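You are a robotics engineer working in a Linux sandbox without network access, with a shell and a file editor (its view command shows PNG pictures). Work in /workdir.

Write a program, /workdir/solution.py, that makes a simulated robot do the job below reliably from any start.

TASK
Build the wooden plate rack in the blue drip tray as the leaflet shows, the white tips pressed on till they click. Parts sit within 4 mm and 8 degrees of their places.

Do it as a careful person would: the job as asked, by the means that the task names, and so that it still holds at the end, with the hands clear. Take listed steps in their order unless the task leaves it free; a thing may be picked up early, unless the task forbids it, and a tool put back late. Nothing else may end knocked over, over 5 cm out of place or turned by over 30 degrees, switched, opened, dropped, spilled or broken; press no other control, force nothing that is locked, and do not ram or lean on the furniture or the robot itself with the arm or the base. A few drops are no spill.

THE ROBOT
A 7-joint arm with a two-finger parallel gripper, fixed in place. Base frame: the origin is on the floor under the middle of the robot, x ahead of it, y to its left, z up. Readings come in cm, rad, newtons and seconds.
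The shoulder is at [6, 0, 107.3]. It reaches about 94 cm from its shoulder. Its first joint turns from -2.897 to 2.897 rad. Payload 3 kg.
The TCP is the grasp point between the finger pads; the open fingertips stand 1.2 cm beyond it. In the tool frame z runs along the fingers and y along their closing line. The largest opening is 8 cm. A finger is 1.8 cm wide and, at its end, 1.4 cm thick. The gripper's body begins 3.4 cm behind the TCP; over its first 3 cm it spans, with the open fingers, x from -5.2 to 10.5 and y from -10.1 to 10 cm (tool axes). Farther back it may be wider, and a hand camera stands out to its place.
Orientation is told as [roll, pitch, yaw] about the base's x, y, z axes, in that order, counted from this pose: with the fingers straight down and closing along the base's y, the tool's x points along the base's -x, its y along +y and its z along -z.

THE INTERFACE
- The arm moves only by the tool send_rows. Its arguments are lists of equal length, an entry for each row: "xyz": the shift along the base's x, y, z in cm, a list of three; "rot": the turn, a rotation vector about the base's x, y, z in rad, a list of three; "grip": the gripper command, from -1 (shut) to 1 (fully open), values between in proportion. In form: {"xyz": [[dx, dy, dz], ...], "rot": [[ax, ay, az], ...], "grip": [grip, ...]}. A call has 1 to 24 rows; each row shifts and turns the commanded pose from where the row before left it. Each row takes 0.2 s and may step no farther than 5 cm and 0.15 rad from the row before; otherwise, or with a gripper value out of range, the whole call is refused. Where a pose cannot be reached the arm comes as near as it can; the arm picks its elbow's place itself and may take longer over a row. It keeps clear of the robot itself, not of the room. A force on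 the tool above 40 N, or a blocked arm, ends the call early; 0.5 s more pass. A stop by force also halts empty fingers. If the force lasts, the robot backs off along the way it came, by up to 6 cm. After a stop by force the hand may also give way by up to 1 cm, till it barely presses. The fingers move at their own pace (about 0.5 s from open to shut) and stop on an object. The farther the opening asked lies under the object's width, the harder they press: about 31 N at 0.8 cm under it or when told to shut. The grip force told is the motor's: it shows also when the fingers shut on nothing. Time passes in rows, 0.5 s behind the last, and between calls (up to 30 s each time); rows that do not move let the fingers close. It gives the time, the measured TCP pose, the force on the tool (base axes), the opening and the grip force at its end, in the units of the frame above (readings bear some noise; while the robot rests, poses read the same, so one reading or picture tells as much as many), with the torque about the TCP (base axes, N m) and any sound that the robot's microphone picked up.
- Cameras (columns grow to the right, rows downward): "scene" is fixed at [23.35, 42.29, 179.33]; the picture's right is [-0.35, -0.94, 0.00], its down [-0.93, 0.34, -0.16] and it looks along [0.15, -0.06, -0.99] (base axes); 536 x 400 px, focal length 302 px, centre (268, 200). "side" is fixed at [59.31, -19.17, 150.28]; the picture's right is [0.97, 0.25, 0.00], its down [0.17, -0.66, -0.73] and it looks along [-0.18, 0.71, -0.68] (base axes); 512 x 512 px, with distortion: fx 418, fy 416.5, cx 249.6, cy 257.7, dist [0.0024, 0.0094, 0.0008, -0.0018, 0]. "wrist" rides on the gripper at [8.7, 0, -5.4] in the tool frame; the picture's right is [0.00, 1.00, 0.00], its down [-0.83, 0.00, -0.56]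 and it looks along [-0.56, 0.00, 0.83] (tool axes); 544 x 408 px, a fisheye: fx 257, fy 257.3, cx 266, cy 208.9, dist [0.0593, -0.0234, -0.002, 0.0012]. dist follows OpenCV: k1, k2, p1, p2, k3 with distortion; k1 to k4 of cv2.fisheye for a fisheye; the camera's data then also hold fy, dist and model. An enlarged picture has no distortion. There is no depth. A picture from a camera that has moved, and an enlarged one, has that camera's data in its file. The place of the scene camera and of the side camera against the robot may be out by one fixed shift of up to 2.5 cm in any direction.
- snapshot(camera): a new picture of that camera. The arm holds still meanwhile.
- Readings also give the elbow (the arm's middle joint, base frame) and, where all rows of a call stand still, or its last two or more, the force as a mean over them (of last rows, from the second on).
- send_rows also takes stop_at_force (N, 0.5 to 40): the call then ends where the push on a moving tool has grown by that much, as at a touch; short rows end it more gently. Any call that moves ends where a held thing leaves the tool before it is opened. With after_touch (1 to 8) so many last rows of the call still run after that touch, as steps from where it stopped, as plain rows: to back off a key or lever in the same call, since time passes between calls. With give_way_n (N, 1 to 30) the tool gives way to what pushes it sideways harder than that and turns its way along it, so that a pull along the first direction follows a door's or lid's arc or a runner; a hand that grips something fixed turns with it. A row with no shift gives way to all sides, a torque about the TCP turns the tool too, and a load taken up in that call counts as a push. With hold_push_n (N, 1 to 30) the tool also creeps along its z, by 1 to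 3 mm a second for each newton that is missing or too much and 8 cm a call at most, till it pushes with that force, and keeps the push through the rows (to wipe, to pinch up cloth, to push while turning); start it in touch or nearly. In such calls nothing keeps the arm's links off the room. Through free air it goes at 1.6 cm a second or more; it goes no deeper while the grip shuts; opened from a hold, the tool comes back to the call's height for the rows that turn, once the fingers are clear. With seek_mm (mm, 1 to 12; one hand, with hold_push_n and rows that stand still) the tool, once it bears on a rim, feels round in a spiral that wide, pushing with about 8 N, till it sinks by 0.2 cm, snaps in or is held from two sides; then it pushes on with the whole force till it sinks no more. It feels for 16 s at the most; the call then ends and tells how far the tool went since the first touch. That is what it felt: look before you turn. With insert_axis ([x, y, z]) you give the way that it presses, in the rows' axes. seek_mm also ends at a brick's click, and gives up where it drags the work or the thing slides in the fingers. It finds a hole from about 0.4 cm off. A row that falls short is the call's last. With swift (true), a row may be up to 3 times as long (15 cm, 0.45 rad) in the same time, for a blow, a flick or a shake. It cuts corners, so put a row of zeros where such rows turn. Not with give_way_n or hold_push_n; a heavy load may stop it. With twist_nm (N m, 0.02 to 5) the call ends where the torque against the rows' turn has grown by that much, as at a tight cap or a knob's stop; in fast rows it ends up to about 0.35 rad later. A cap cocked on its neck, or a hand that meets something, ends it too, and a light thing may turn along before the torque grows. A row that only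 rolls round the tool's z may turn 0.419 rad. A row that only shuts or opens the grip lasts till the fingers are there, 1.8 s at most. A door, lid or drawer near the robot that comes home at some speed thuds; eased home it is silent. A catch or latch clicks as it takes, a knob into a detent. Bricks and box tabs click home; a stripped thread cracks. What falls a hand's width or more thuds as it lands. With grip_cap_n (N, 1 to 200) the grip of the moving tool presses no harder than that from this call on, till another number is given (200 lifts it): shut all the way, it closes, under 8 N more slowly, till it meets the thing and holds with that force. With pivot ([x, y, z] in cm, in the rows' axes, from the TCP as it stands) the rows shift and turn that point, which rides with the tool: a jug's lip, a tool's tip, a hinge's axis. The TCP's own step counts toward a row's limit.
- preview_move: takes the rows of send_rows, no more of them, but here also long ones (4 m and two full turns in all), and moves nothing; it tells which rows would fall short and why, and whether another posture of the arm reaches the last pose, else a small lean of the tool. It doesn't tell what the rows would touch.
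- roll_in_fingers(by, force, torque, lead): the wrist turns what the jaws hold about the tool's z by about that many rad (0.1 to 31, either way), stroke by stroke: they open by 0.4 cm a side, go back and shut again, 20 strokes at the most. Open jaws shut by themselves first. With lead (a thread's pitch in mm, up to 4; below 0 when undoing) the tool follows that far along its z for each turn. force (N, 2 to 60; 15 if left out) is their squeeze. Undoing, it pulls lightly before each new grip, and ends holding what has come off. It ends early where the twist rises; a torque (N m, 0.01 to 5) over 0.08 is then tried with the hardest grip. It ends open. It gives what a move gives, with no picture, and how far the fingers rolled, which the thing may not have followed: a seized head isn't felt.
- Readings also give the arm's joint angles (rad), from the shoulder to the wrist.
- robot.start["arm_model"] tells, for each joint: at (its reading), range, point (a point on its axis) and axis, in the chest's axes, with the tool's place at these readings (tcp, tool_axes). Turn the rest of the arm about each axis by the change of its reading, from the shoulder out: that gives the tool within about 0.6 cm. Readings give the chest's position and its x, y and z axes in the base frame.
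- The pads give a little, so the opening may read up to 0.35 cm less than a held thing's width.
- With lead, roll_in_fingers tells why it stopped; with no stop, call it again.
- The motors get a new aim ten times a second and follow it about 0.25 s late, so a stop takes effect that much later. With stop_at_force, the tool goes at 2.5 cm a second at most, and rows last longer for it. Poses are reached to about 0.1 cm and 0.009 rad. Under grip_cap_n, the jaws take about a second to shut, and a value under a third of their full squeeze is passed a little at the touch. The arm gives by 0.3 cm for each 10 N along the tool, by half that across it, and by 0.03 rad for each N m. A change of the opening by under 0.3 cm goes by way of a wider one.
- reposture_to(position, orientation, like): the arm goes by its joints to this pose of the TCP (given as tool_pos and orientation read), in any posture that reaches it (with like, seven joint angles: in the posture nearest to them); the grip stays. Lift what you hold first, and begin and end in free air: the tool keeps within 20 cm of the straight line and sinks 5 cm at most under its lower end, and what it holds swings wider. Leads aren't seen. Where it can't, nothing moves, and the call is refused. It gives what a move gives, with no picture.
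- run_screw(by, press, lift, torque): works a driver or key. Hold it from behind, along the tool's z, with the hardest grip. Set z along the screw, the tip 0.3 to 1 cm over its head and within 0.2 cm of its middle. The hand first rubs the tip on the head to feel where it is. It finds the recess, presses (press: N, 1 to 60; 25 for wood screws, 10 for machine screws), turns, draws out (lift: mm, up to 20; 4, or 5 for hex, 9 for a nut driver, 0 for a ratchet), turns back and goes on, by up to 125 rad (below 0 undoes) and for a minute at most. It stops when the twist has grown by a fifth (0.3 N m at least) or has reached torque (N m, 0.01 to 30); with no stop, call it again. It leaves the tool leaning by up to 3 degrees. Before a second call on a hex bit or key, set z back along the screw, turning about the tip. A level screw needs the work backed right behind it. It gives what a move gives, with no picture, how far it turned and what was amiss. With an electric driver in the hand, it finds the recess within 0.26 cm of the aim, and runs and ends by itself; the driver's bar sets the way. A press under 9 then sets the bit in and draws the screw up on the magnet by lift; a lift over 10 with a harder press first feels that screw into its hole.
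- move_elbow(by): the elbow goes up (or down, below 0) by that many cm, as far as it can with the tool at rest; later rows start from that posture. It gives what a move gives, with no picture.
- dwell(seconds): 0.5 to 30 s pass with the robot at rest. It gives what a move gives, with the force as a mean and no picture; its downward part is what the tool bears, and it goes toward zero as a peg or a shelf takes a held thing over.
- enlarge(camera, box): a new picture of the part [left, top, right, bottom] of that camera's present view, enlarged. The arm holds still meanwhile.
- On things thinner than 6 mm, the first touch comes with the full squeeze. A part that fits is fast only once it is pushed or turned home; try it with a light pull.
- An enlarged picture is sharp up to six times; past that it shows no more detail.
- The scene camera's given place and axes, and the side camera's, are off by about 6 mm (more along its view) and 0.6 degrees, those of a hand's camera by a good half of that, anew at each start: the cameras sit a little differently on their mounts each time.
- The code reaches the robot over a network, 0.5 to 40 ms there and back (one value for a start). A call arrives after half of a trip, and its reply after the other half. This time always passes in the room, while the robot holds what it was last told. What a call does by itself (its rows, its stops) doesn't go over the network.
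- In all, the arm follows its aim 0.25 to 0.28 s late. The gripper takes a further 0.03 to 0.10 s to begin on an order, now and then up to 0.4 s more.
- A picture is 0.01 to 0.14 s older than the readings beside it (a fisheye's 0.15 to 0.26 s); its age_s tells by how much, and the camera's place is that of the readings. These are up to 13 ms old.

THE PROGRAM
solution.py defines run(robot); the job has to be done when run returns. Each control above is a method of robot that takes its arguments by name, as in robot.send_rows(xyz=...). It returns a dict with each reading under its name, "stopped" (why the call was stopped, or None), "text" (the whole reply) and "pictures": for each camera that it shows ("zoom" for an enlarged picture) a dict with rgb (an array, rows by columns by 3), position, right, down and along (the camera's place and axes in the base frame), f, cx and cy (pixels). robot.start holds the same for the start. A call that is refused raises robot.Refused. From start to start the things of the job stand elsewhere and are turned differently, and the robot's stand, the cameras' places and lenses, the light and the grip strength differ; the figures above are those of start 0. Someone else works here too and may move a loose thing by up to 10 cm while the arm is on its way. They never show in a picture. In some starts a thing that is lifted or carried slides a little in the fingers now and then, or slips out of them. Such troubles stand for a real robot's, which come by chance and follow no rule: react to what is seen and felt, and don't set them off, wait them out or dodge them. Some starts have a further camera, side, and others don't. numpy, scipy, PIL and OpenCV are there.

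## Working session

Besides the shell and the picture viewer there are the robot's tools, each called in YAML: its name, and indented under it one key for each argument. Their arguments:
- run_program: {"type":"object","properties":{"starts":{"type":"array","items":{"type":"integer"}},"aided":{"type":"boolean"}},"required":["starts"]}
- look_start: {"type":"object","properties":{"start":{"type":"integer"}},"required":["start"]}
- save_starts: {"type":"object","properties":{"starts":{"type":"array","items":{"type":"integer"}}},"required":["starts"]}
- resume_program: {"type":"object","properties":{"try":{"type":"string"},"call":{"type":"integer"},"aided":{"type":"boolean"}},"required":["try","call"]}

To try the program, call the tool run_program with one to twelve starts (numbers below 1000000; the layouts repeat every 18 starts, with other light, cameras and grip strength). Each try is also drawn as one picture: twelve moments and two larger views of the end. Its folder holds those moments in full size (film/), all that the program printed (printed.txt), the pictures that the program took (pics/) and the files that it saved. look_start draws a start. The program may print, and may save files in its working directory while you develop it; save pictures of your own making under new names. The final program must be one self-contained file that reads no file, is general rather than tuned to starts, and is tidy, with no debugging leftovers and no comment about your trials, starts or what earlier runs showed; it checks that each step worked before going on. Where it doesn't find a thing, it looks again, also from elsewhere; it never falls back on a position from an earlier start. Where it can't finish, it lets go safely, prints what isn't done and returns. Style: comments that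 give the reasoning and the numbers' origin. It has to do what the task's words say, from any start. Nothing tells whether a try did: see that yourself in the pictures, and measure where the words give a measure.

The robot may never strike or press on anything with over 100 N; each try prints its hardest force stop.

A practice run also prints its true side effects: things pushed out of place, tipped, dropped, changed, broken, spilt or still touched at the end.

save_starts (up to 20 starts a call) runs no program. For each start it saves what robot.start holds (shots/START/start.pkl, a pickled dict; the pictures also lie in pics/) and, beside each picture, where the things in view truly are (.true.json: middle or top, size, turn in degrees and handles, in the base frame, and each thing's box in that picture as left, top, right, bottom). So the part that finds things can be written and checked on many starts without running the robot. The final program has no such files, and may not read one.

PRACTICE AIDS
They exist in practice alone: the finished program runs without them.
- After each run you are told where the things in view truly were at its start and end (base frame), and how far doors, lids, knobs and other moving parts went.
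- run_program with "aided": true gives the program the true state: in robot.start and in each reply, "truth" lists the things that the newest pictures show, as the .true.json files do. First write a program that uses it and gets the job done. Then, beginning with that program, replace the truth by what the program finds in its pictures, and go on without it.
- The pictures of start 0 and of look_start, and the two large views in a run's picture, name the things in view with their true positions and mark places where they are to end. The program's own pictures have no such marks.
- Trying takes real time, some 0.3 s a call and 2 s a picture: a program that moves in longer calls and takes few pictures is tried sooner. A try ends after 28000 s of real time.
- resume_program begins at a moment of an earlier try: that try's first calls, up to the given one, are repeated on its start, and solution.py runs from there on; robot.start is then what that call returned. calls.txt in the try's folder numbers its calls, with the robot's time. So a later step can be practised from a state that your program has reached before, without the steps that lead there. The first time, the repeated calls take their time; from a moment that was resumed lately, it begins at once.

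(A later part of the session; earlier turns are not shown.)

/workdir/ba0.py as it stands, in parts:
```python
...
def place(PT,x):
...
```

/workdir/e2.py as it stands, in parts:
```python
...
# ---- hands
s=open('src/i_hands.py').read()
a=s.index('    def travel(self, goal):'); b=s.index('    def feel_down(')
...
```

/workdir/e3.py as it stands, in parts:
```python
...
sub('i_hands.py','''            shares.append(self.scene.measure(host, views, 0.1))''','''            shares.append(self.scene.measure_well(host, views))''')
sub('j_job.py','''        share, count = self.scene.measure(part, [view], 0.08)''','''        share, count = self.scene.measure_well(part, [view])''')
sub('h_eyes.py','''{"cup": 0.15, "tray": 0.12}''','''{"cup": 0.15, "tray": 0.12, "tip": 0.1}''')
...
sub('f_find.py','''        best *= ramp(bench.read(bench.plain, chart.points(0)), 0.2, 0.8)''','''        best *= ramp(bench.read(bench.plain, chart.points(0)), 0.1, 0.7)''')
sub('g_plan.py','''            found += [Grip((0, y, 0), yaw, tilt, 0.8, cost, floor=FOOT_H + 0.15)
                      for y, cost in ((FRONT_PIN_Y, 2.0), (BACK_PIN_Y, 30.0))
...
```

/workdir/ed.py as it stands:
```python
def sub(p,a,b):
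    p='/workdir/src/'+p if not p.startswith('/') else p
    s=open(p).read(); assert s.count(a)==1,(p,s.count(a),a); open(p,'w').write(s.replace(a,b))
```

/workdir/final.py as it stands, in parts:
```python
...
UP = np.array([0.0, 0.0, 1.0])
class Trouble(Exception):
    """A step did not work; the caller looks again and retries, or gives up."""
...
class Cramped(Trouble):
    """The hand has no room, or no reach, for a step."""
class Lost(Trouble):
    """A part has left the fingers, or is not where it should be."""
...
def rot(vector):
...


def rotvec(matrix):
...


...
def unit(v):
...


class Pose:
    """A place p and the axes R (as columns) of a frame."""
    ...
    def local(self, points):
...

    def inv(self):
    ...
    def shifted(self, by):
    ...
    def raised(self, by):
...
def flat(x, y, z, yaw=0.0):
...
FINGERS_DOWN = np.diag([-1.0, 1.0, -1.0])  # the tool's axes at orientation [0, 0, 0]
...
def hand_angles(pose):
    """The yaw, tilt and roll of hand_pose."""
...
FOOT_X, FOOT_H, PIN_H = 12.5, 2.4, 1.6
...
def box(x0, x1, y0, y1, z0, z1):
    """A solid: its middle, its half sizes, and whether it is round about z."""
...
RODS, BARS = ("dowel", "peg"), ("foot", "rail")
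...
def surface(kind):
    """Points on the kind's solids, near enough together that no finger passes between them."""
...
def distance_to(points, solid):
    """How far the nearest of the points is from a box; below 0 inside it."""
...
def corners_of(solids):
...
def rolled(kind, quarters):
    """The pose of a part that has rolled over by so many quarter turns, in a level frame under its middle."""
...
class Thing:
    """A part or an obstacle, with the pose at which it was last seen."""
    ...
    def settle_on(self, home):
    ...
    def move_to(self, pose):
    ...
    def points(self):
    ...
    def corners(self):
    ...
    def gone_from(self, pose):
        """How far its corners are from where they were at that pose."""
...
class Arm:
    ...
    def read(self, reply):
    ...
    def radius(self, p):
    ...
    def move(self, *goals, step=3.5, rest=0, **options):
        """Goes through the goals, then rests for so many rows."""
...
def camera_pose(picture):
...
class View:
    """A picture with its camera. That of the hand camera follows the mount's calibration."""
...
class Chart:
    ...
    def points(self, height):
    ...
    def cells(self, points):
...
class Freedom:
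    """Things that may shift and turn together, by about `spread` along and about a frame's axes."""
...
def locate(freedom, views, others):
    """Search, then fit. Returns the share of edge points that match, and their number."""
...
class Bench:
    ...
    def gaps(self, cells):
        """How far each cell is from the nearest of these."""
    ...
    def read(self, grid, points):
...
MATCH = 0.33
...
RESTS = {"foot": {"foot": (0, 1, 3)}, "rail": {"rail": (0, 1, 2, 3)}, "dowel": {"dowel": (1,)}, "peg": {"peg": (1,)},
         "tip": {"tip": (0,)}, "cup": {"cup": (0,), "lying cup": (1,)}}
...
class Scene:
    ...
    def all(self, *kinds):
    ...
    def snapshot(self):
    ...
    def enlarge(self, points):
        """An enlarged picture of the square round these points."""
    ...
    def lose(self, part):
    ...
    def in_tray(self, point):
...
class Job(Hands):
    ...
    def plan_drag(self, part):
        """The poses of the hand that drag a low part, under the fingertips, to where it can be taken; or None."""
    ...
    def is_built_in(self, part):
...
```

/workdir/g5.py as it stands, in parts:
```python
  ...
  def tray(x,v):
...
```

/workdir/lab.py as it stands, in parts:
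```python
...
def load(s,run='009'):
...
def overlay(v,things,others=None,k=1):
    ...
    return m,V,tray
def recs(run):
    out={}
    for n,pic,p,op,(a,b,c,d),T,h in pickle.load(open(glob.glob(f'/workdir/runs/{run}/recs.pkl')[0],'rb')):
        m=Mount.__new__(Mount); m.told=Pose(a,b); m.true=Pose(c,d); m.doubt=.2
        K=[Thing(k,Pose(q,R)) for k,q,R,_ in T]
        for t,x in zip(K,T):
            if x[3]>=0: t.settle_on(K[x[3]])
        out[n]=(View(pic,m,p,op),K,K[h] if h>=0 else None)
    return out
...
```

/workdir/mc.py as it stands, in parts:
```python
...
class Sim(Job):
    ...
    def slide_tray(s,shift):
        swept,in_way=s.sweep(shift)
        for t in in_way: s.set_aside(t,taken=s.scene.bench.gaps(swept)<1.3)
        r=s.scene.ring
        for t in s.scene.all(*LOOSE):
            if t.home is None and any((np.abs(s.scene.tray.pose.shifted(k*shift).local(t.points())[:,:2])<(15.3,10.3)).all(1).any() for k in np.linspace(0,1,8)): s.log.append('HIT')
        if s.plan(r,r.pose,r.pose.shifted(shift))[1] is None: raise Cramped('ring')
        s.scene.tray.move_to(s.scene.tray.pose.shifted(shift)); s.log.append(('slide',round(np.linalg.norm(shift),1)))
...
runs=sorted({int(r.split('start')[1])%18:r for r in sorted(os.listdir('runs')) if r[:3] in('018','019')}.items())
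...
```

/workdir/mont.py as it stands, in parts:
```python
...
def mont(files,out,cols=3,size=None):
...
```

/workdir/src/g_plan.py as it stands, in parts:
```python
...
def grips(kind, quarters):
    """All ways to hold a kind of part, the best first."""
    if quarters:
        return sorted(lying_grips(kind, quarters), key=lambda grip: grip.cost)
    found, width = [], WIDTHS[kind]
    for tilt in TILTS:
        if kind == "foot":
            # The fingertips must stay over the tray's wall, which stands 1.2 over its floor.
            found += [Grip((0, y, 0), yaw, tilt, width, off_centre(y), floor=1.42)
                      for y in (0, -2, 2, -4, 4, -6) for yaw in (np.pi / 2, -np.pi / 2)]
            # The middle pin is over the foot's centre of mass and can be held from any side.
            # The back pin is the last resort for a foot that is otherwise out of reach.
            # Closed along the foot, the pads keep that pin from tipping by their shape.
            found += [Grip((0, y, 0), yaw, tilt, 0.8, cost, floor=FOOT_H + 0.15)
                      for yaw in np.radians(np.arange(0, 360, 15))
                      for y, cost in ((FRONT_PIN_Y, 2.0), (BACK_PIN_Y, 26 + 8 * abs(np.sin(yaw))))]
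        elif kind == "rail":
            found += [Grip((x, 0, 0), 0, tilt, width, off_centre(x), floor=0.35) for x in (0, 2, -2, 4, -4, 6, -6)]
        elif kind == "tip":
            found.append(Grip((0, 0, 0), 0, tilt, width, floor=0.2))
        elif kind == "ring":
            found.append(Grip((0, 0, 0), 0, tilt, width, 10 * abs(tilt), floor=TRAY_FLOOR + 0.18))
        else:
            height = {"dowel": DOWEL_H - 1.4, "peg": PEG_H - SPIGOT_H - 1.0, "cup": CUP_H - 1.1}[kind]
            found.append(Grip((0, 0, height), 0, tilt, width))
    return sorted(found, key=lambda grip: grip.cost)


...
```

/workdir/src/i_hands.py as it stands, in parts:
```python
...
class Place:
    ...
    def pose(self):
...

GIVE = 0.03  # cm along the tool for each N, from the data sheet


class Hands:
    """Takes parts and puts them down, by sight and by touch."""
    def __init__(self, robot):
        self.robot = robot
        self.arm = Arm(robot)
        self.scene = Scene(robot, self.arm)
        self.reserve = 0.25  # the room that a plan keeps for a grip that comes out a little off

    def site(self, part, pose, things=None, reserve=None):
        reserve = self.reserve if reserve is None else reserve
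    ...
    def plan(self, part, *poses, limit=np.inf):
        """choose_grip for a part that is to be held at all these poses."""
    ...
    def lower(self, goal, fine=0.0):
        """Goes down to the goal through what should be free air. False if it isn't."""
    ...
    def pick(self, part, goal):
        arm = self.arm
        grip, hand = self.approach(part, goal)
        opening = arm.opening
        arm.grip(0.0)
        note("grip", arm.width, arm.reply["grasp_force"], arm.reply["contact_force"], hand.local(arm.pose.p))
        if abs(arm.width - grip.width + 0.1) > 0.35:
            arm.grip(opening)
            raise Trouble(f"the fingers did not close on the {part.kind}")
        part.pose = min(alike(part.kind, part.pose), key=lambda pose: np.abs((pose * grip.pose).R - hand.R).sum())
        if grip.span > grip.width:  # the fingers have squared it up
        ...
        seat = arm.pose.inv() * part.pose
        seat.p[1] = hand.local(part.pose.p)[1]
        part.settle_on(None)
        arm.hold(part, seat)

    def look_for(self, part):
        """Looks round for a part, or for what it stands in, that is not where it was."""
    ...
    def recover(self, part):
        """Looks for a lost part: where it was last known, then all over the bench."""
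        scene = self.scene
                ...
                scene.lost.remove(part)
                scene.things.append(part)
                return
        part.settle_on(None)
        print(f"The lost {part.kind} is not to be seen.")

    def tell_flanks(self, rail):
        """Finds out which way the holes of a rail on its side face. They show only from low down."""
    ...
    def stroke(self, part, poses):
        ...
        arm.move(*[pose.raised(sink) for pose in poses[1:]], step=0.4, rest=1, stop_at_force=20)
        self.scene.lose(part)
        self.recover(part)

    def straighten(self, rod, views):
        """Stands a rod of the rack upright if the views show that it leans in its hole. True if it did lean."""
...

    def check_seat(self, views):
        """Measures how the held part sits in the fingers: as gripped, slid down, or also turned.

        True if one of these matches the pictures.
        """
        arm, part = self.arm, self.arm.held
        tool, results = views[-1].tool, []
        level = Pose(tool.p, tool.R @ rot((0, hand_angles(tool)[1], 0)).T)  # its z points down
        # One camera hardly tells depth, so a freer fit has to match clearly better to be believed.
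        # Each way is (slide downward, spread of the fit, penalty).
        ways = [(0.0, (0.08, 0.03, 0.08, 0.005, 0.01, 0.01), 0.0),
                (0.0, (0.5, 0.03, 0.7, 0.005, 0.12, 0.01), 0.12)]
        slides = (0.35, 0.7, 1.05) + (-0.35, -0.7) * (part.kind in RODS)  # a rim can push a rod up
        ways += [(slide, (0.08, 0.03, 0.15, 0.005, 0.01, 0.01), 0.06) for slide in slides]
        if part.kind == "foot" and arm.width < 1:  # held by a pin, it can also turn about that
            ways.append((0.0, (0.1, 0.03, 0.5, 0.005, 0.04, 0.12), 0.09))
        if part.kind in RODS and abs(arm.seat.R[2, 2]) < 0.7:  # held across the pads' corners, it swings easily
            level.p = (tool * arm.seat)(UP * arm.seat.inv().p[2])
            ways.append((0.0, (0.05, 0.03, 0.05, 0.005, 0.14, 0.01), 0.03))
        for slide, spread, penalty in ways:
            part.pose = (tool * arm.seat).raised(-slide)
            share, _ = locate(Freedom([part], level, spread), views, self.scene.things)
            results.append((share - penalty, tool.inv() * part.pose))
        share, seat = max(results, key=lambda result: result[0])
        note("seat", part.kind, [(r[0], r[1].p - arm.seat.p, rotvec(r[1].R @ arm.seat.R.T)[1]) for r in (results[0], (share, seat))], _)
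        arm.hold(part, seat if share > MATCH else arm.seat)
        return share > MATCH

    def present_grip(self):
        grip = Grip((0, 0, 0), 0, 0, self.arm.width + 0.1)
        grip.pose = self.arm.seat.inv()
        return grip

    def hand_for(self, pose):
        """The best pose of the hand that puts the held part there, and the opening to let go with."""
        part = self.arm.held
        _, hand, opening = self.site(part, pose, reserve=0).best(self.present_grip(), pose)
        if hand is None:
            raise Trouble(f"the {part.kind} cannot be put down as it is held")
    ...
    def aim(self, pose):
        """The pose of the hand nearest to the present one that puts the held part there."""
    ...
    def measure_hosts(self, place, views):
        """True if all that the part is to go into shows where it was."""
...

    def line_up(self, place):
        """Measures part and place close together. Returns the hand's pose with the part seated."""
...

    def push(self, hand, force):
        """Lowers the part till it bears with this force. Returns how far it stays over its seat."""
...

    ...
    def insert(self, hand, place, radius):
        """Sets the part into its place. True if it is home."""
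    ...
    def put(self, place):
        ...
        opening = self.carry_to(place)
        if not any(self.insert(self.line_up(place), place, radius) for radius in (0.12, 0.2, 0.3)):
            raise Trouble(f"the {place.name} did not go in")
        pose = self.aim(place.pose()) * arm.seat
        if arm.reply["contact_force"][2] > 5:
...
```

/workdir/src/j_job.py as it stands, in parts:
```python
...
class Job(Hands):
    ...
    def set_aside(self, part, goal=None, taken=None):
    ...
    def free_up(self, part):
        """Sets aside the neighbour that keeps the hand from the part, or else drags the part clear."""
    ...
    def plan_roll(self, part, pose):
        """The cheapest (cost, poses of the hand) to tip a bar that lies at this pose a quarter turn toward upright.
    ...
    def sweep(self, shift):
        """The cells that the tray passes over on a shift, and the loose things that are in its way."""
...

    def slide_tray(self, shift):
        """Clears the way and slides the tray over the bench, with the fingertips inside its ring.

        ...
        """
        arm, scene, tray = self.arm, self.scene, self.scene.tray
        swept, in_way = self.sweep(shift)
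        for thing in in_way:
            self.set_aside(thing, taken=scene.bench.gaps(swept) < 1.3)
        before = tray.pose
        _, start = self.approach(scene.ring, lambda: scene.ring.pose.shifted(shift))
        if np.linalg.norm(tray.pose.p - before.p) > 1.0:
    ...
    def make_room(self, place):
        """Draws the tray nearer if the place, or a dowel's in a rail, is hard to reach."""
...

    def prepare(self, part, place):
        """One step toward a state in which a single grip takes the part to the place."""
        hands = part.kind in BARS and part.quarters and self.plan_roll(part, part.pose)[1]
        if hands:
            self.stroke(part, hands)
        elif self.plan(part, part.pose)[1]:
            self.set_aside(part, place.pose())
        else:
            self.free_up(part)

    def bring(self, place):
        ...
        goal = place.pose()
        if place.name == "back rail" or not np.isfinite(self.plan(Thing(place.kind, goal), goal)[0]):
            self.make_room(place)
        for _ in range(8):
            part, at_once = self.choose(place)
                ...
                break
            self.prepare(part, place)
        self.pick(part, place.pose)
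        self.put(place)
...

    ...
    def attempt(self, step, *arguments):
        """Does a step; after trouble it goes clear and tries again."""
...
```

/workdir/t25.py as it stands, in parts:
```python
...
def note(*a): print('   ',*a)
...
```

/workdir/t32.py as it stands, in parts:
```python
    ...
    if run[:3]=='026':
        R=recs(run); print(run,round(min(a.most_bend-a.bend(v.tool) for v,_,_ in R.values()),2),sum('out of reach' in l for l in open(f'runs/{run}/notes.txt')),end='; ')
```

```bash
cd /workdir && cat > t35.py <<'EOF'
from lab import *
import lab
R=recs('032_start124'); v0,K0,held0=R[300]; m=v0.mount
seat0=v0.tool.inv()*held0.pose
def view(n):
    d=f'runs/031_start124/pics/{n}_zoom'; pic=json.load(open(d+'.json')); pic['rgb']=cv2.imread(d+'.png')[:,:,::-1].copy()
    return View(pic,m,(camera_pose(pic)*m.told.inv()).p,0.9)
names=[f.split('/')[-1][:3] for f in sorted(glob.glob('runs/031_start124/pics/*_zoom.png'))]; names=[n for n in names if n>='320']
if __name__=='__main__':
  print(seat0.p,seat0.R)
  ims=[]
  for n in names[:13]:
    v=view(n); part=Thing('dowel',Pose()); res=[]; t0=time.time()
    for slide in np.arange(-1.4,2.5,.35):
      for turn in np.arange(-.6,.61,.15):
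        base=Pose(R=rot((0,turn,0)))*Pose((0,0,7.1+slide),FINGERS_DOWN)
        part.pose=v.tool*base
        s,c=locate(Freedom([part],v.tool*Pose(R=rot((0,turn,0))),(.15,.03,.12,.005,.04,.01)),[v],[part])
        q=v.tool.inv()*part.pose; a=np.arctan2(-q.R[0,2],-q.R[2,2]); top=q((0,0,8.5)); 
        res.append((s,c,a,top[0],top[2],part.pose))
    res.sort(key=lambda r:-r[0]); part.pose=res[0][-1]; ims.append(overlay(v,[part]))
    out=[res[0]]
    for r in res:
        if all(np.linalg.norm(r[-1].p-o[-1].p)>.3 for o in out): out.append(r)
    print(n,round(hand_angles(v.tool)[1],2),[np.round(r[:5],2).tolist() for r in out[:3]],round(time.time()-t0,1))
  mont(ims[:12],'m.png',4,400)
EOF
OMP_NUM_THREADS=1 python3 t35.py
```

```text
[0.032 0.019 7.038] [[-1.     0.001 -0.006]
 [ 0.001  1.    -0.006]
 [ 0.006 -0.006 -1.   ]]
320 -0.0 [[0.9, 85.0, -0.01, 0.24, -1.48], [0.84, 50.0, 0.12, -0.32, -2.08], [0.74, 84.0, 0.08, -0.15, -1.34]] 2.0
342 0.01 [[0.83, 87.0, 0.0, -0.0, 0.95], [0.76, 86.0, -0.05, 0.2, 0.83], [0.73, 52.0, 0.03, 0.01, -2.07]] 1.9
350 -0.0 [[0.85, 83.0, 0.05, 0.12, 0.39], [0.74, 83.0, 0.12, -0.13, 0.51], [0.73, 87.0, 0.02, 0.01, 0.91]] 1.9
358 -0.0 [[0.83, 83.0, 0.04, 0.13, 0.38], [0.73, 83.0, 0.05, -0.08, -1.53], [0.73, 79.0, 0.08, 0.04, -0.06]] 1.9
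370 -0.01 [[0.89, 79.0, 0.07, -0.03, -0.11], [0.79, 83.0, 0.03, 0.08, 0.41], [0.7, 86.0, 0.0, -0.03, 0.92]] 1.9
379 0.11 [[0.91, 62.0, 0.13, -0.04, -0.48], [0.9, 54.0, 0.19, -0.38, -0.66], [0.83, 79.0, 0.09, 0.09, -0.26]] 1.9
386 0.1 [[0.91, 77.0, 0.29, -0.25, -0.64], [0.79, 75.0, 0.2, -0.04, -0.71], [0.75, 48.0, 0.19, -0.28, -2.05]] 2.0
398 0.09 [[0.92, 69.0, 0.5, -0.49, -0.48], [0.74, 52.0, 0.43, -0.63, -1.31], [0.73, 46.0, 0.44, -0.93, -1.91]] 2.0
403 0.09 [[0.93, 69.0, 0.59, -0.42, -0.52], [0.72, 48.0, 0.56, -1.05, -1.53], [0.72, 44.0, 0.58, -1.4, -2.02]] 1.9
409 0.09 [[0.92, 69.0, 0.62, -0.46, -0.5], [0.74, 54.0, 0.58, -0.82, -1.16], [0.72, 48.0, 0.59, -1.2, -1.74]] 1.8
421 0.09 [[0.92, 69.0, 0.62, -0.45, -0.5], [0.76, 66.0, 0.6, 0.25, 0.45], [0.75, 63.0, 0.59, 0.06, 0.15]] 1.9
426 0.09 [[0.92, 69.0, 0.62, -0.45, -0.5], [0.75, 72.0, 0.51, 0.02, -0.22], [0.75, 69.0, 0.51, -0.22, -0.65]] 1.8
431 0.08 [[0.92, 69.0, 0.62, -0.45, -0.5], [0.74, 73.0, 0.51, 0.03, -0.23], [0.73, 50.0, 0.59, -1.01, -1.44]] 1.9
```

View /workdir/m.png

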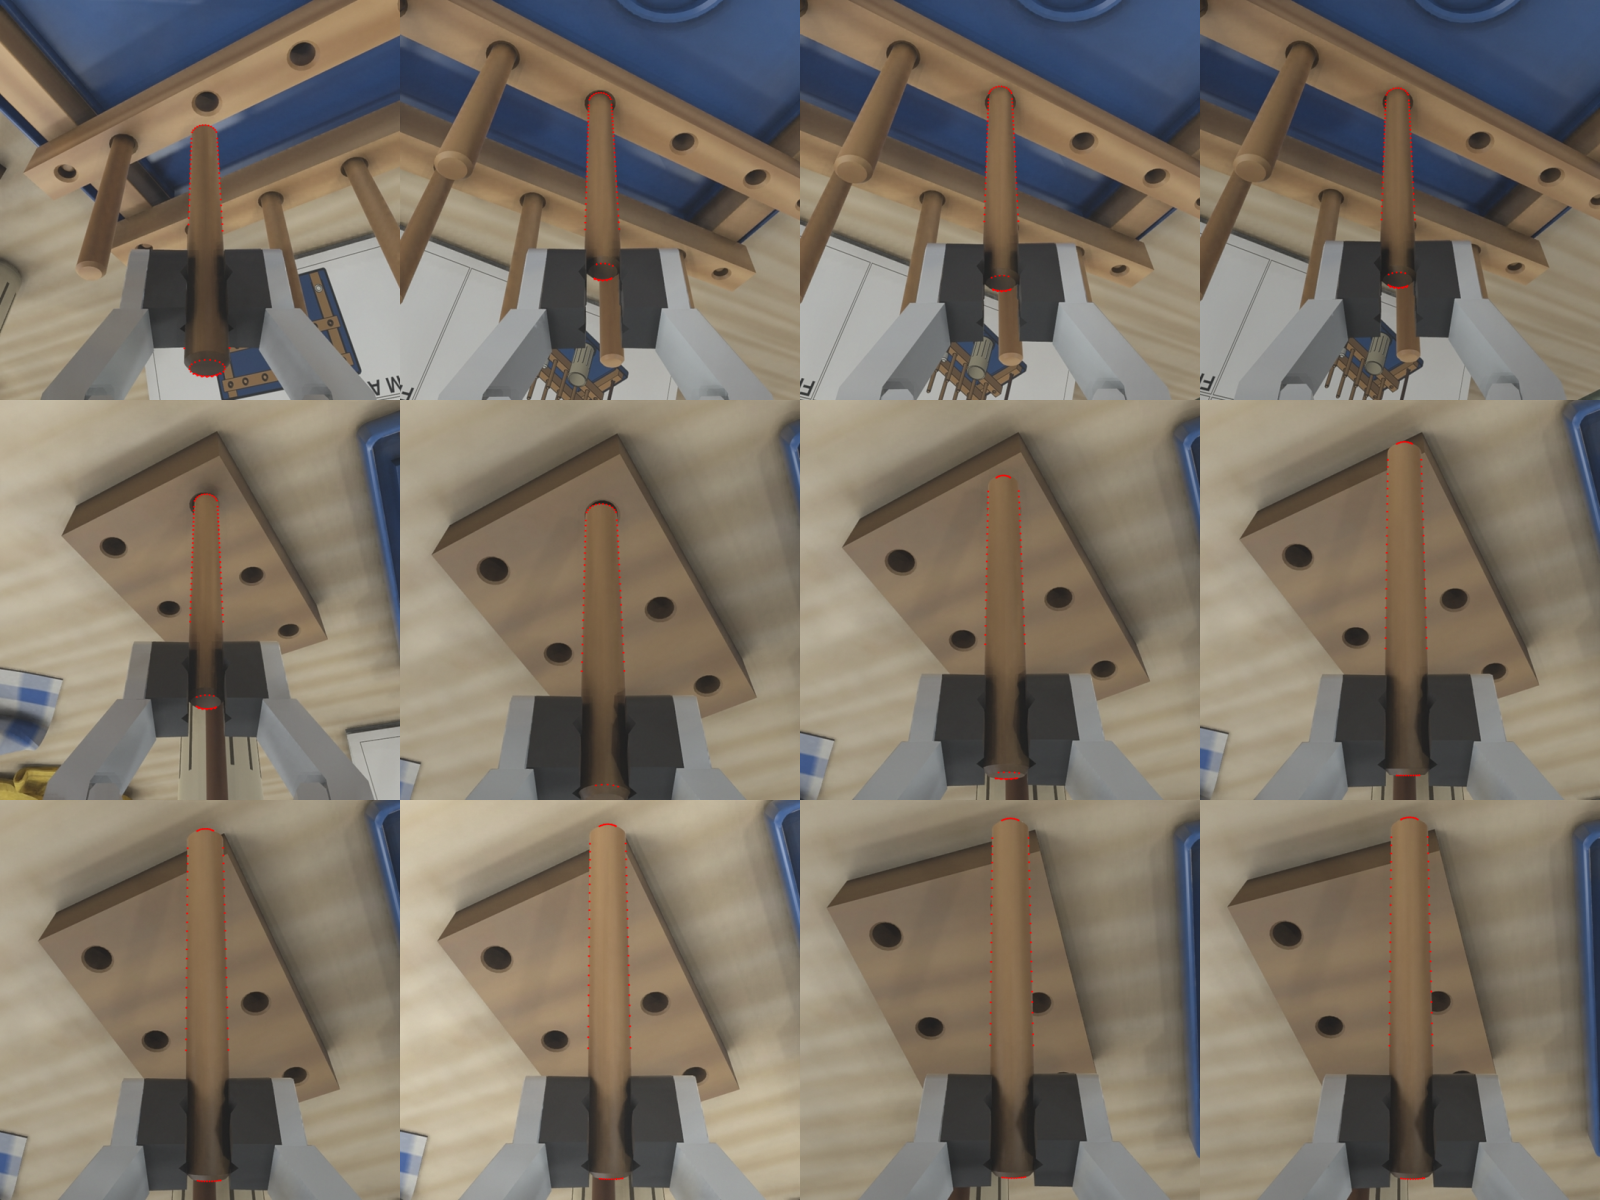

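```bash
cd /workdir && cat > e_.py <<'EOF'
from ed import sub
import re
s=open('src/i_hands.py').read()
a=s.index("    def check_seat(self, views):"); b=s.index("    def present_grip(self):")
s=s[:a]+'''    def check_seat(self, views):
        """Measures how the held part sits in the fingers: as gripped, slid down, or also turned.

        True if one of these matches the pictures.
        """
        arm, part = self.arm, self.arm.held
        tool, results = views[-1].tool, []
        level = Pose(tool.p, tool.R @ rot((0, hand_angles(tool)[1], 0)).T)  # its z points down

        def try_way(slide, turn, spread, penalty):
            part.pose = tool * Pose(R=rot((0, turn, 0))) * arm.seat.shifted(-slide * tool.R[2])
            if not results or distance_to(tool.local(part.points()), JAWS) < 0.1:
                share, count = locate(Freedom([part], level, spread), views, self.scene.things)
                # A way that puts an end out of sight escapes a test, and so counts for less.
                share *= min(count / max(results[0][2], 1), 1) ** 0.25 if results else 1
                results.append((share - penalty, tool.inv() * part.pose, count))

        # One camera hardly tells depth, so a freer fit has to match clearly better to be believed.
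        try_way(0, 0, (0.08, 0.03, 0.08, 0.005, 0.01, 0.01), 0.0)
        try_way(0, 0, (0.5, 0.03, 0.7, 0.005, 0.12, 0.01), 0.12)
        if part.kind == "foot" and arm.width < 1:  # held by a pin, it can also turn about that
            try_way(0, 0, (0.1, 0.03, 0.5, 0.005, 0.04, 0.12), 0.09)
        slides = 0.35 * np.arange(-4 * (part.kind in RODS), 10)  # a rim can push a rod up
        for slide in slides[slides != 0]:
            try_way(slide, 0, (0.08, 0.03, 0.15, 0.005, 0.01, 0.01), 0.06)
        # A rod that is rightly fitted mostly matches by over 0.8. One that has met a rim may have turned far.
        if part.kind in RODS and max(result[0] for result in results) < 0.8:
            for slide, turn in itertools.product(slides, np.linspace(-0.6, 0.6, 9)):
                try_way(slide, turn, (0.15, 0.03, 0.12, 0.005, 0.04, 0.01), 0.11)
        if part.kind in RODS and abs(arm.seat.R[2, 2]) < 0.7:  # held across the pads' corners, it swings easily
            level.p = (tool * arm.seat)(UP * arm.seat.inv().p[2])
            try_way(0, 0, (0.05, 0.03, 0.05, 0.005, 0.14, 0.01), 0.03)
        share, seat, _ = max(results, key=lambda result: result[0])
        note("seat", part.kind, [(r[0], r[1].p - arm.seat.p, rotvec(r[1].R @ arm.seat.R.T)[1]) for r in (results[0], (share, seat))], _, len(results))
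        arm.hold(part, seat if share > MATCH else arm.seat)
        return share > MATCH

'''+s[b:]
a=s.index("    def line_up(self, place):"); b=s.index("    def push(self, hand, force):")
s=s[:a]+'''    def hover(self, over):
        """Brings the held part to rest at this pose of the hand. After a touch it backs off and returns False."""
        arm = self.arm
        if arm.pose.p[2] > over.p[2]:
            clear = arm.move(Pose((*over.p[:2], arm.pose.p[2]), over.R)) and self.lower(over)
        else:
            clear = arm.move(arm.pose.raised(over.p[2] - arm.pose.p[2]), over, step=1.0, rest=3)
        if not clear:
            arm.move(arm.pose.raised(2.0), step=1.0, rest=3)
        return clear

    def line_up(self, place):
        """Measures part and place close together. Returns the hand's pose with the part seated."""
        arm, scene, part = self.arm, self.scene, self.arm.held
        for _ in range(3):
            # From 2 cm over the mouth, the camera sees past the part's lower end into it.
            seat, clear = arm.seat, self.hover(self.aim(place.pose()).raised(place.depth + 2.0))
            around = place.pose()([(x, y, 0) for x in (-2.5, 2.5) for y in (-2.5, 2.5)])
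            pads = arm.pose((0, 0, -2.2 * (part.kind in RODS)))  # a rod's upper end shows between them
            views = [scene.snapshot() if part.kind in BARS else scene.enlarge(np.vstack([part.corners(), around, pads]))]
            if not self.check_seat(views) and place.depth:
                raise Trouble(f"the {part.kind} does not sit in the fingers as it should")
            if part.gone_from(arm.pose * seat) < 0.9:  # after a longer slide it hides the mouth, or has touched
                break
        if not clear:
            raise Trouble(f"the {part.kind} touched something over its place")
        if not self.measure_hosts(place, views):
            raise Trouble(f"the place of the {place.name} is not where it was")
        return self.aim(place.pose())

'''+s[b:]
s=s.replace('''GIVE = 0.03  # cm along the tool for each N, from the data sheet
''','''GIVE = 0.03  # cm along the tool for each N, from the data sheet
JAWS = box(-0.9, 0.9, -4, 4, -3.4, 1.2)  # the room between the fingers, into which a held part has to reach
''')
open('src/i_hands.py','w').write(s)
sub('g_plan.py','floor=FOOT_H + 0.15)','floor=FOOT_H + 0.2)')
EOF
python3 e_.py; cat > t36.py <<'EOF'
from t35 import *
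LOG=[]; lab.note=lambda *a: LOG.append(a)
class A:
    def hold(s,p,seat): s.held,s.seat=p,seat; p.move_to(s.pose*seat)
def hands(v,part,seat,things,width):
    h=Hands.__new__(Hands); h.arm=A(); h.arm.pose=v.tool; h.arm.width=width; h.arm.hold(part,seat); h.scene=A(); h.scene.things=things; return h
def show(seat,L):
    return np.round([np.arctan2(-seat.R[0,2],-seat.R[2,2]),*seat((0,0,L))[::2]],2).tolist()
if __name__=='__main__':
  for chain in (0,1):
    seat=seat0
    for n in names[:9]:
        v=view(n); part=Thing('dowel',Pose()); h=hands(v,part,seat if chain else seat0,[part],.9); t0=time.time(); ok=h.check_seat([v]); seat=h.arm.seat
        print(n,ok,show(seat,8.5),round(LOG[-1][2][0][0],2),round(LOG[-1][2][1][0],2),LOG[-1][3:],round(time.time()-t0,1))
EOF
cat > t37.py <<'EOF'
from t36 import *
import os,re
rows=[]
for run in [r for r in sorted(os.listdir('runs')) if r[:3] in ('026','032','025','024')][int(sys.argv[1])::2]:
    if not os.path.exists(f'runs/{run}/recs.pkl'): continue
    R=recs(run); keys=sorted(R)
    for l in open(f'runs/{run}/notes.txt'):
        w=l.split()
        if len(w)>2 and w[1]=='seat' and int(w[0]) in R:
            n=int(w[0]); v,K,part=R[n]; pv,pK,pp=R[keys[keys.index(n)-1]]
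            if part is None or pp is None: continue
            after=v.tool.inv()*part.pose; before=pv.tool.inv()*pp.pose
            h=hands(v,part,before,K,v.opening); h.check_seat([v]); d=part.gone_from(v.tool*after); rows.append((part.kind,d,LOG[-1][4]))
            if d>.15: print(run,n,part.kind,'diff',round(d,2),l.strip()[8:120],'| new',round(LOG[-1][2][0][0],2),round(LOG[-1][2][1][0],2),LOG[-1][2][1][1].round(2),round(LOG[-1][2][1][2],2),flush=True)
print(len(rows),sum(r[1]>.15 for r in rows),'wide',sum(r[2]>30 for r in rows))
EOF
export OMP_NUM_THREADS=1; python3 t36.py; (timeout 500 python3 t37.py 0 > o1.txt 2>&1 &); timeout 500 python3 t37.py 1 > o2.txt 2>&1; sleep 20; cat o1.txt o2.txt
```

```text
320 True [0.01, 0.05, -1.4] 0.87 0.87 (np.float64(83.0), 13) 0.3
342 True [0.01, 0.06, 0.9] 0.68 0.74 (np.float64(88.0), 129) 2.4
350 True [0.02, 0.09, 0.41] 0.64 0.76 (np.float64(84.0), 129) 2.3
358 True [0.04, 0.14, 0.37] 0.65 0.74 (np.float64(84.0), 129) 2.3
370 True [0.07, -0.02, -0.11] 0.53 0.78 (np.float64(80.0), 129) 2.5
379 True [0.15, -0.14, -0.59] 0.63 0.77 (np.float64(61.0), 129) 2.1
386 True [0.3, -0.27, -0.63] 0.44 0.76 (np.float64(79.0), 129) 2.2
398 True [0.51, -0.51, -0.47] 0.21 0.8 (np.float64(69.0), 129) 2.2
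403 True [0.6, -0.46, -0.5] 0.27 0.81 (np.float64(69.0), 129) 2.1
320 True [0.01, 0.05, -1.4] 0.87 0.87 (np.float64(83.0), 13) 0.2
342 True [-0.0, 0.06, 0.91] 0.69 0.78 (np.float64(88.0), 127) 2.2
350 True [0.04, 0.19, 0.34] 0.72 0.72 (np.float64(84.0), 61) 1.2
358 True [0.04, 0.17, 0.35] 0.85 0.85 (np.float64(84.0), 8) 0.1
370 True [0.02, 0.1, 0.39] 0.83 0.83 (np.float64(84.0), 8) 0.1
379 True [0.03, 0.18, 0.39] 0.71 0.71 (np.float64(84.0), 77) 1.6
386 True [0.28, -0.16, -0.68] 0.43 0.73 (np.float64(79.0), 77) 1.5
398 True [0.47, -0.25, -0.61] 0.63 0.8 (np.float64(79.0), 111) 2.0
403 True [0.6, -0.42, -0.52] 0.7 0.81 (np.float64(71.0), 12) 0.2bash: 10877 Killed                     timeout 500 python3 t37.py 1 > o2.txt 2>&1
```

```bash
cd /workdir && pkill -f t37.py; cat > e_.py <<'EOF'
from ed import sub
sub('i_hands.py','''        self.reserve = 0.25  # the room that a plan keeps for a grip that comes out a little off
''','''        self.reserve = 0.25  # the room that a plan keeps for a grip that comes out a little off
        self.has_missed = False  # whether the held part has missed a place, which may have moved it in the fingers
''')
sub('i_hands.py','''results.append((share - penalty, tool.inv() * part.pose, count))''','''results.append((share - penalty * (0.3 if self.has_missed else 1), tool.inv() * part.pose, count))''')
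sub('i_hands.py','''if part.kind in RODS and max(result[0] for result in results) < 0.8:''','''if part.kind in RODS and (self.has_missed or max(result[0] for result in results) < 0.8):''')
sub('i_hands.py','''        part.settle_on(None)
        arm.hold(part, seat)
''','''        part.settle_on(None)
        arm.hold(part, seat)
        self.has_missed = False
''')
sub('i_hands.py','''        if not any(self.insert(self.line_up(place), place, radius) for radius in (0.12, 0.2, 0.3)):
            raise Trouble(f"the {place.name} did not go in")
''','''        for radius in (0.12, 0.2, 0.3):
            if self.insert(self.line_up(place), place, radius):
                break
            self.has_missed = True
        else:
            raise Trouble(f"the {place.name} did not go in")
''')
s=open('t36.py').read()
s=s.replace("h.scene.things=things; return h","h.scene.things=things; h.has_missed=False; return h").replace("t0=time.time(); ok=","h.has_missed=n>'342'; t0=time.time(); ok=")
open('t36.py','w').write(s)
s=open('lab.py').read()
s=s.replace("def recs(run):\n    out={}","class Lazy(dict):\n    def __getitem__(s,k):\n        a,K,h=dict.__getitem__(s,k); return View(*a),K,h\n    def items(s): return ((k,s[k]) for k in s)\n    def values(s): return (s[k] for k in s)\ndef recs(run):\n    out=Lazy()").replace("out[n]=(View(pic,m,p,op),K","out[n]=((pic,m,p,op),K")
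open('lab.py','w').write(s)
EOF
python3 e_.py; free -m | head -2; export OMP_NUM_THREADS=1; python3 t36.py | tail -9; (timeout 500 python3 t37.py 0 > o1.txt 2>&1 &); timeout 500 python3 t37.py 1 > o2.txt 2>&1; sleep 20; cat o1.txt o2.txt
```

```text
               total        used        free      shared  buff/cache   available
Mem:            3987         359        3421          13         442        3627
320 True [0.01, 0.05, -1.4] 0.87 0.87 (np.float64(83.0), 13) 0.2
342 True [-0.0, 0.06, 0.91] 0.69 0.78 (np.float64(88.0), 127) 2.4
350 True [0.04, 0.19, 0.34] 0.72 0.8 (np.float64(84.0), 61) 1.2
358 True [0.04, 0.17, 0.35] 0.85 0.85 (np.float64(84.0), 78) 1.5
370 True [0.08, -0.12, -0.06] 0.83 0.86 (np.float64(80.0), 78) 1.5
379 True [0.1, 0.03, -0.22] 0.77 0.79 (np.float64(80.0), 91) 1.8
386 True [0.28, -0.15, -0.68] 0.45 0.84 (np.float64(79.0), 95) 2.3
398 True [0.47, -0.27, -0.6] 0.62 0.88 (np.float64(80.0), 111) 2.2
403 True [0.62, -0.56, -0.44] 0.7 0.9 (np.float64(69.0), 111) 2.2
176 0 wide 8
025_start82 261 dowel diff 1.87  dowel ((0.69 [0.032 -0.030 0.062] 0.00) (0.69 [0.032 -0.030 0.062] 0.00)) 62.00 | new 0.69 0.87 [-1.34  0.    1.32] -0.23
025_start82 266 dowel diff 2.69  dowel ((0.68 [0.13 0.004 -0.067] 0.01) (0.68 [0.13 0.004 -0.067] 0.01)) 48.00 | new 0.71 0.84 [-0.49  0.03  0.47] -0.09
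025_start82 271 dowel diff 2.61  dowel ((0.68 [0.002 0.005 0.13] -0.00) (0.68 [0.002 0.005 0.13] -0.00)) 48.00 | new 0.96 0.96 [0. 0. 0.] -0.0
025_start82 280 dowel diff 1.55  dowel ((0.59 [-0.016 0.010 0.050] -0.00) (0.74 [-0.59 0.005 0.57] -0.07)) 60.00 | new 0.59 0.85 [-1.68  0.03  1.65] -0.31
025_start82 287 dowel diff 0.6  dowel ((0.61 [-0.083 -0.060 0.002] -0.00) (0.77 [-1.03 -0.054 0.80] -0.15)) 62.00 | new 0.9 0.9 [-0.06 -0.08 -0.02] -0.0
026_start114 128 rail diff 0.39  rail ((0.50 [0.013 -0.063 -0.023] -0.00) (0.50 [0.013 -0.063 -0.023] -0.00)) 227.00 | new 0.48 0.48 [ 0.23 -0.03 -0.13] -0.01
026_start114 461 dowel diff 0.2  dowel ((0.76 [0.029 -0.087 0.17] -0.00) (0.79 [0.11 -0.094 -0.012] 0.01)) 54.00 | new 0.77 0.77 [ 0.02 -0.09  0.17] -0.0
217 7 wide 28
```

```bash
cd /workdir && cp -r src old/src9 && cat > e_.py <<'EOF'
from ed import sub
sub('j_job.py','''        for thing in in_way:
            self.set_aside(thing, taken=scene.bench.gaps(swept) < 1.3)
        before = tray.pose
''','''        before = tray.pose
''')
sub('j_job.py','''        arm, scene, tray = self.arm, self.scene, self.scene.tray
        swept, in_way = self.sweep(shift)
        before = tray.pose
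''','''        arm, scene, tray = self.arm, self.scene, self.scene.tray
        self.clear_way(shift)
        before = tray.pose
''')
sub('j_job.py','''    def slide_tray(self, shift):''','''    def clear_way(self, shift):
        """Sets aside what the tray would meet on this shift."""
        swept, in_way = self.sweep(shift)
        taken = self.scene.bench.gaps(swept) < 1.3
        for thing in in_way:
            if not any(thing not in self.sweep(shift)[1] or self.prepare(thing, None, taken) for _ in range(5)):
                raise Cramped(f"the {thing.kind} stays in the tray's way")

    def slide_tray(self, shift):''')
sub('j_job.py','''    def prepare(self, part, place):
        """One step toward a state in which a single grip takes the part to the place."""
        hands = part.kind in BARS and part.quarters and self.plan_roll(part, part.pose)[1]
        if hands:
            self.stroke(part, hands)
        elif self.plan(part, part.pose)[1]:
            self.set_aside(part, place.pose())
        else:
            self.free_up(part)
''','''    def prepare(self, part, goal, taken=None):
        """One step toward a state in which a single grip takes the part to the goal. True if it is set aside."""
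        hands = part.kind in BARS and part.quarters and self.plan_roll(part, part.pose)[1]
        if hands:
            self.stroke(part, hands)
        elif self.plan(part, part.pose)[1]:
            self.set_aside(part, goal, taken)
            return True
        else:
            self.free_up(part)
        return False
''')
sub('j_job.py','''            self.prepare(part, place)
''','''            self.prepare(part, place.pose())
''')
sub('j_job.py','''        if place.name == "back rail" or not np.isfinite(self.plan(Thing(place.kind, goal), goal)[0]):
            self.make_room(place)
''','''        if not np.isfinite(self.plan(Thing(place.kind, goal), goal)[0]):
            self.make_room(place)
        elif place.name == "back rail":
            with contextlib.suppress(Cramped):  # here the shift only makes things easier
                self.make_room(place)
''')
sub('i_hands.py','''        self.scene.lose(part)
        self.recover(part)
''','''        self.scene.lose(part)
        if not self.recover(part):
            raise Trouble(f"the {part.kind} has gone out of sight")
''')
sub('i_hands.py','''        """Looks for a lost part: where it was last known, then all over the bench."""''','''        """Looks for a lost part: where it was last known, then all over the bench. True if it is found."""''')
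sub('i_hands.py','''                scene.things.append(part)
                return
        part.settle_on(None)
        print(f"The lost {part.kind} is not to be seen.")
''','''                scene.things.append(part)
                return True
        part.settle_on(None)
        print(f"The lost {part.kind} is not to be seen.")
        return False
''')
s=open('mc.py').read()
s=s.replace("""        swept,in_way=s.sweep(shift)
        for t in in_way: s.set_aside(t,taken=s.scene.bench.gaps(swept)<1.3)
""","""        if hasattr(s,'clear_way'): s.clear_way(shift)
        else:
            swept,in_way=s.sweep(shift)
            for t in in_way: s.set_aside(t,taken=s.scene.bench.gaps(swept)<1.3)
""")
open('mc.py','w').write(s)
EOF
python3 e_.py; cat > mc2.py <<'EOF'
# planner-only Monte Carlo: a bar slips during the lift and comes to rest near where it lay, often against a neighbour
from mc import *
class Sim2(Sim):
    def fall(s,t,old):
        sc=s.scene; pts=np.vstack([o.points() for o in sc.things if o is not t and o.kind!='leaflet']); q=s.rng.choice(RESTS[t.kind][t.kind]); base=flat(*old.p[:2],sc.bench.top,old.yaw)
        def free(p):
            loc=p.local(pts); return min(distance_to(loc,x) for x in t.solids)>.03 and sc.bench.read(sc.bench.room,p(surface(t.kind))).min()>0 and not sc.in_tray(p(t.solids[0][0]))
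        for _ in range(100):
            d=s.rng.normal(0,1,3)*((1.5,3.,.08) if t.kind=='rail' else (3,1.5,.15)); last=None
            for k in np.linspace(0,1,25):
                p=base*flat(k*d[0],k*d[1],0,k*d[2])*rolled(t.kind,q)
                if free(p): last=p
                elif last: break
            if last: t.pose=last; s.log.append(('fell',int(q))); return
        t.pose=old
    def pick(s,part,goal):
        old=part.pose; kind,s.kind=s.kind,None
        try: super().pick(part,goal)
        finally: s.kind=kind
        if part.kind==s.kind and not s.done:
            s.skip-=1
            if s.skip<0: s.done=True; s.arm.hold(None); s.fall(part,old); raise Lost(part,'slipped')
    def recover(s,part): s.scene.lost.remove(part); s.scene.things.append(part); return True
    def stroke(s,part,poses):
        if len(poses)==2: return super().stroke(part,poses)
        way=unit((poses[-1].p-poses[0].p)*(1,1,0)); c=part.centre; new=Pose(c+1.3*way,rot(np.cross(UP,way)*np.pi/2))*Pose(-c)*part.pose
        part.pose=new; part.pose=new.raised(s.scene.bench.top-new(corners_of(part.solids[:1]))[:,2].min()); s.log.append(('roll',part.quarters))
if __name__=='__main__':
  seeds=[int(x) for x in sys.argv[1].split(',')] if ',' in sys.argv[1] else range(int(sys.argv[1]),int(sys.argv[2]),int(sys.argv[3]))
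  for seed in seeds:
    lay,run=runs[seed%18]; kind=('rail','rail','foot')[seed//18%3]; t0=time.time(); j=Sim2(run,seed,kind); out=io.StringIO()
    with contextlib.redirect_stdout(out):
        try:
            for place in j.places[:5]: j.attempt(j.bring,place)
            ok=True
        except GivenUp: ok=False
    print(seed,lay,kind,'ok' if ok else 'FAIL',sum(p.part is not None for p in j.places),j.log,{x[9:] for x in out.getvalue().split('\n') if x and 'slipped' not in x},round(time.time()-t0),flush=True)
EOF
export OMP_NUM_THREADS=1; (timeout 1500 python3 mc2.py 0 108 2 > o1.txt 2>&1 &); (timeout 1500 python3 mc2.py 1 108 2 > o2.txt 2>&1 &); sleep 560; cat o1.txt o2.txt | sed "s/np.float64//g; s/[(),']//g" | sort -n | cut -c1-200
```

```text
0 0 rail ok 5 [slide 4.0 fell 2 roll 3 roll 0] set 22
1 1 rail ok 5 [fell 2 roll 1 aside rail roll 0] set 9
2 2 rail ok 5 [fell 1 roll 0] set 5
3 3 rail ok 5 [fell 0] set 5
4 4 rail ok 5 [fell 3 roll 0 aside rail slide 8.0] set 39
5 5 rail ok 5 [fell 3 roll 0] set 7
6 6 rail ok 5 [aside foot slide 2.0 fell 2 roll 1 roll 0 aside rail slide 11.0] set 53
7 7 rail ok 5 [fell 2 roll 1 roll 0] set 7
8 8 rail ok 5 [slide 6.0 fell 1 roll 0] set 28
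9 9 rail ok 5 [fell 3 aside rail roll 0] set 8
10 10 rail ok 5 [slide 7.0 fell 3 aside rail roll 0] set 16
11 11 rail ok 5 [fell 0 aside rail slide 6.0] set 25
12 12 rail ok 5 [slide 5.0 fell 1 aside rail roll 0] set 22
13 13 rail ok 5 [fell 3 roll 0] set 6
14 14 rail ok 5 [fell 3 aside rail roll 0] set 12
15 15 rail ok 5 [fell 2 roll 1 roll 0] set 7
16 16 rail ok 5 [slide 5.0 fell 2 roll 3 roll 0] set 14
17 17 rail ok 5 [fell 3 roll 0] set 7
18 0 rail ok 5 [slide 4.0 fell 1 drag roll 0] set 25
19 1 rail ok 5 [fell 1 roll 0] set 5
20 2 rail ok 5 [fell 1 aside rail roll 0] set 7
21 3 rail ok 5 [fell 3 drag roll 0] {there is no way to take the rail.} 44
22 4 rail ok 5 [fell 1 slide 8.0 roll 0] set 33
23 5 rail ok 5 [fell 2 aside rail roll 3 aside rail roll 0] set 15
24 6 rail ok 5 [aside foot slide 2.0 fell 1 roll 0 aside rail slide 11.0] set 53
25 7 rail ok 5 [fell 0] set 7
26 8 rail ok 5 [slide 6.0 fell 1 aside rail roll 0] set 28
27 9 rail ok 5 [fell 2 roll 3 roll 0] set 16
28 10 rail ok 5 [slide 7.0 fell 3 roll 0] set 14
29 11 rail ok 5 [slide 6.0 fell 0] set 13
30 12 rail ok 5 [fell 0 drag slide 5.0] {there is no way to take the rail.} 58
31 13 rail ok 5 [fell 3 roll 0] set 6
32 14 rail ok 5 [fell 0] set 4
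33 15 rail ok 5 [fell 1 roll 0] set 6
34 16 rail ok 5 [fell 0 drag aside rail slide 5.0] set 31
35 17 rail ok 5 [fell 1 aside rail roll 0] set 11
36 0 foot ok 5 [fell 0 slide 4.0] set 15
37 1 foot ok 5 [fell 3 aside foot roll 0] set 10
38 2 foot ok 5 [fell 1 aside foot roll 0] set 10
39 3 foot ok 5 [fell 1 roll 0] set 6
40 4 foot FAIL 1 [fell 3] {there is no room to set the dowel aside.} 5
41 5 foot ok 5 [fell 3 roll 0] set 7
42 6 foot ok 5 [fell 3 aside foot roll 0 aside foot slide 2.0 aside rail slide 11.0] set 65
43 7 foot FAIL 1 [fell 1] {there is no room to set the peg aside.} 6
45 9 foot FAIL 1 [fell 1] {there is no room to set the dowel aside.} 9
47 11 foot ok 5 [fell 3 aside foot roll 0 slide 6.0] {there is no room to set the dowel aside.} 36
49 13 foot ok 5 [fell 1 roll 0] set 7
51 15 foot ok 5 [fell 3 roll 0] set 8
53 17 foot ok 5 [fell 0] set 8
55 1 rail ok 5 [fell 3 aside rail roll 0] set 7
57 3 rail ok 5 [fell 2 roll 3 roll 0] set 15
59 5 rail ok 5 [fell 2 roll 3 roll 0] set 7
61 7 rail ok 5 [fell 1 drag roll 0] set 12
63 9 rail ok 5 [fell 2 roll 1 roll 0] set 8
65 11 rail ok 5 [fell 0 drag aside rail slide 6.0] set 37
67 13 rail ok 5 [fell 1 roll 0] set 6
69 15 rail ok 5 [fell 2 roll 3 roll 0] set 15
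71 17 rail ok 5 [fell 1 roll 0] set 7
73 1 rail ok 5 [fell 1 roll 0] set 5
75 3 rail ok 5 [fell 0] set 5
77 5 rail ok 5 [fell 3 roll 0] set 11
79 7 rail ok 5 [fell 3 roll 0] set 5
81 9 rail ok 5 [fell 1 roll 0] set 6
83 11 rail ok 5 [slide 6.0 fell 1 roll 0] set 12
85 13 rail ok 5 [fell 0] set 5
87 15 rail ok 5 [fell 2 roll 1 roll 0] set 7
89 17 rail ok 5 [fell 2 roll 1 aside rail roll 0] set 10
91 1 foot ok 5 [fell 0] set 5
93 3 foot ok 5 [fell 3 aside foot roll 0] set 14
95 5 foot ok 5 [fell 1 aside foot roll 0] set 13
97 7 foot ok 5 [fell 3 drag aside foot roll 0] set 30
99 9 foot ok 5 [fell 1 drag roll 0] set 10
```

```bash
cd /workdir && sleep 60; cat o1.txt | sed "s/np.float64//g; s/[(),']//g" | sort -n | tail -n +22 | cut -c1-200; tail -4 o2.txt | sed "s/np.float64//g; s/[(),']//g"; ps aux | grep mc2 | head -3
```

```text
42 6 foot ok 5 [fell 3 aside foot roll 0 aside foot slide 2.0 aside rail slide 11.0] set 65
44 8 foot ok 5 [fell 0 slide 6.0] set 23
46 10 foot FAIL 1 [fell 3] {there is no way to take the foot.} 4
48 12 foot ok 5 [fell 1 roll 0 slide 5.0] set 12
50 14 foot ok 5 [fell 3 roll 0] set 4
52 16 foot ok 5 [fell 1 roll 0 slide 5.0] set 11
101 11 foot ok 5 [fell 3 roll 0 slide 6.0] set 12
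103 13 foot ok 5 [fell 0] set 5
105 15 foot FAIL 1 [fell 1] {there is no room to set the peg aside.} 15
107 17 foot ok 5 [fell 1 aside foot roll 0] set 11
agent    10934  0.0  0.0   7696  3200 ?        S    07:55   0:00 timeout 1500 python3 mc2.py 0 108 2
agent    10968  0.0  0.0   4320  2644 ?        S    08:05   0:00 grep mc2
```

```bash
cd /workdir && cat > t38.py <<'EOF'
from mc2 import *
def draw(j,title,focus=None):
    sc=j.scene; b=sc.bench; k=3; im=np.where((b.room>0)[...,None],(200,220,230),(90,90,90)).astype(np.uint8); im=cv2.resize(im,None,fx=k,fy=k,interpolation=cv2.INTER_NEAREST)
    for t in sc.things:
        for c in t.corners().reshape(-1,8,3):
            col=(0,0,255) if t is focus else {'tray':(200,100,0),'stand':(0,100,150),'peg':(0,0,0),'leaflet':(255,255,255)}.get(t.kind,(0,130,0))
            cv2.polylines(im,[cv2.convexHull(np.rint(b.chart.cells(c)*k).astype(np.int32))],True,col,2 if t is focus else 1)
    if focus:
        x,y=(b.chart.cells(focus.centre)*k).astype(int); im=np.pad(im,((260,260),(260,260),(0,0)))[y:y+520,x:x+520]
    im=np.ascontiguousarray(im[::-1]); cv2.putText(im,title,(4,16),0,.6,(255,0,255),2); return im
def failed(seed,kind):
    lay,run=runs[seed%18]; j=Sim2(run,seed,kind)
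    with contextlib.redirect_stdout(io.StringIO()):
        try:
            for place in j.places[:5]: j.attempt(j.bring,place)
        except GivenUp: pass
    return j,[t for t in j.scene.all(kind) if not j.is_built_in(t)][0]
if __name__=='__main__':
  ims=[]
  for seed in (40,43,45,46,105,47):
    j,f=failed(seed,'foot') if seed!=47 else (None,None)
    if j: ims.append(draw(j,f'{seed} r={j.arm.radius(f.centre):.0f} drag={bool(j.plan_drag(f))}',f))
  mont(ims,'m.png',3)
EOF
OMP_NUM_THREADS=1 python3 t38.py; tail -n +28 o1.txt | sed "s/np.float64//g; s/[(),']//g"
```

```text
54 0 rail ok 5 [fell 0 aside rail slide 6.0] set 27
56 2 rail ok 5 [fell 2 roll 3 roll 0] set 11
58 4 rail ok 5 [fell 1 slide 8.0 roll 0] set 33
```

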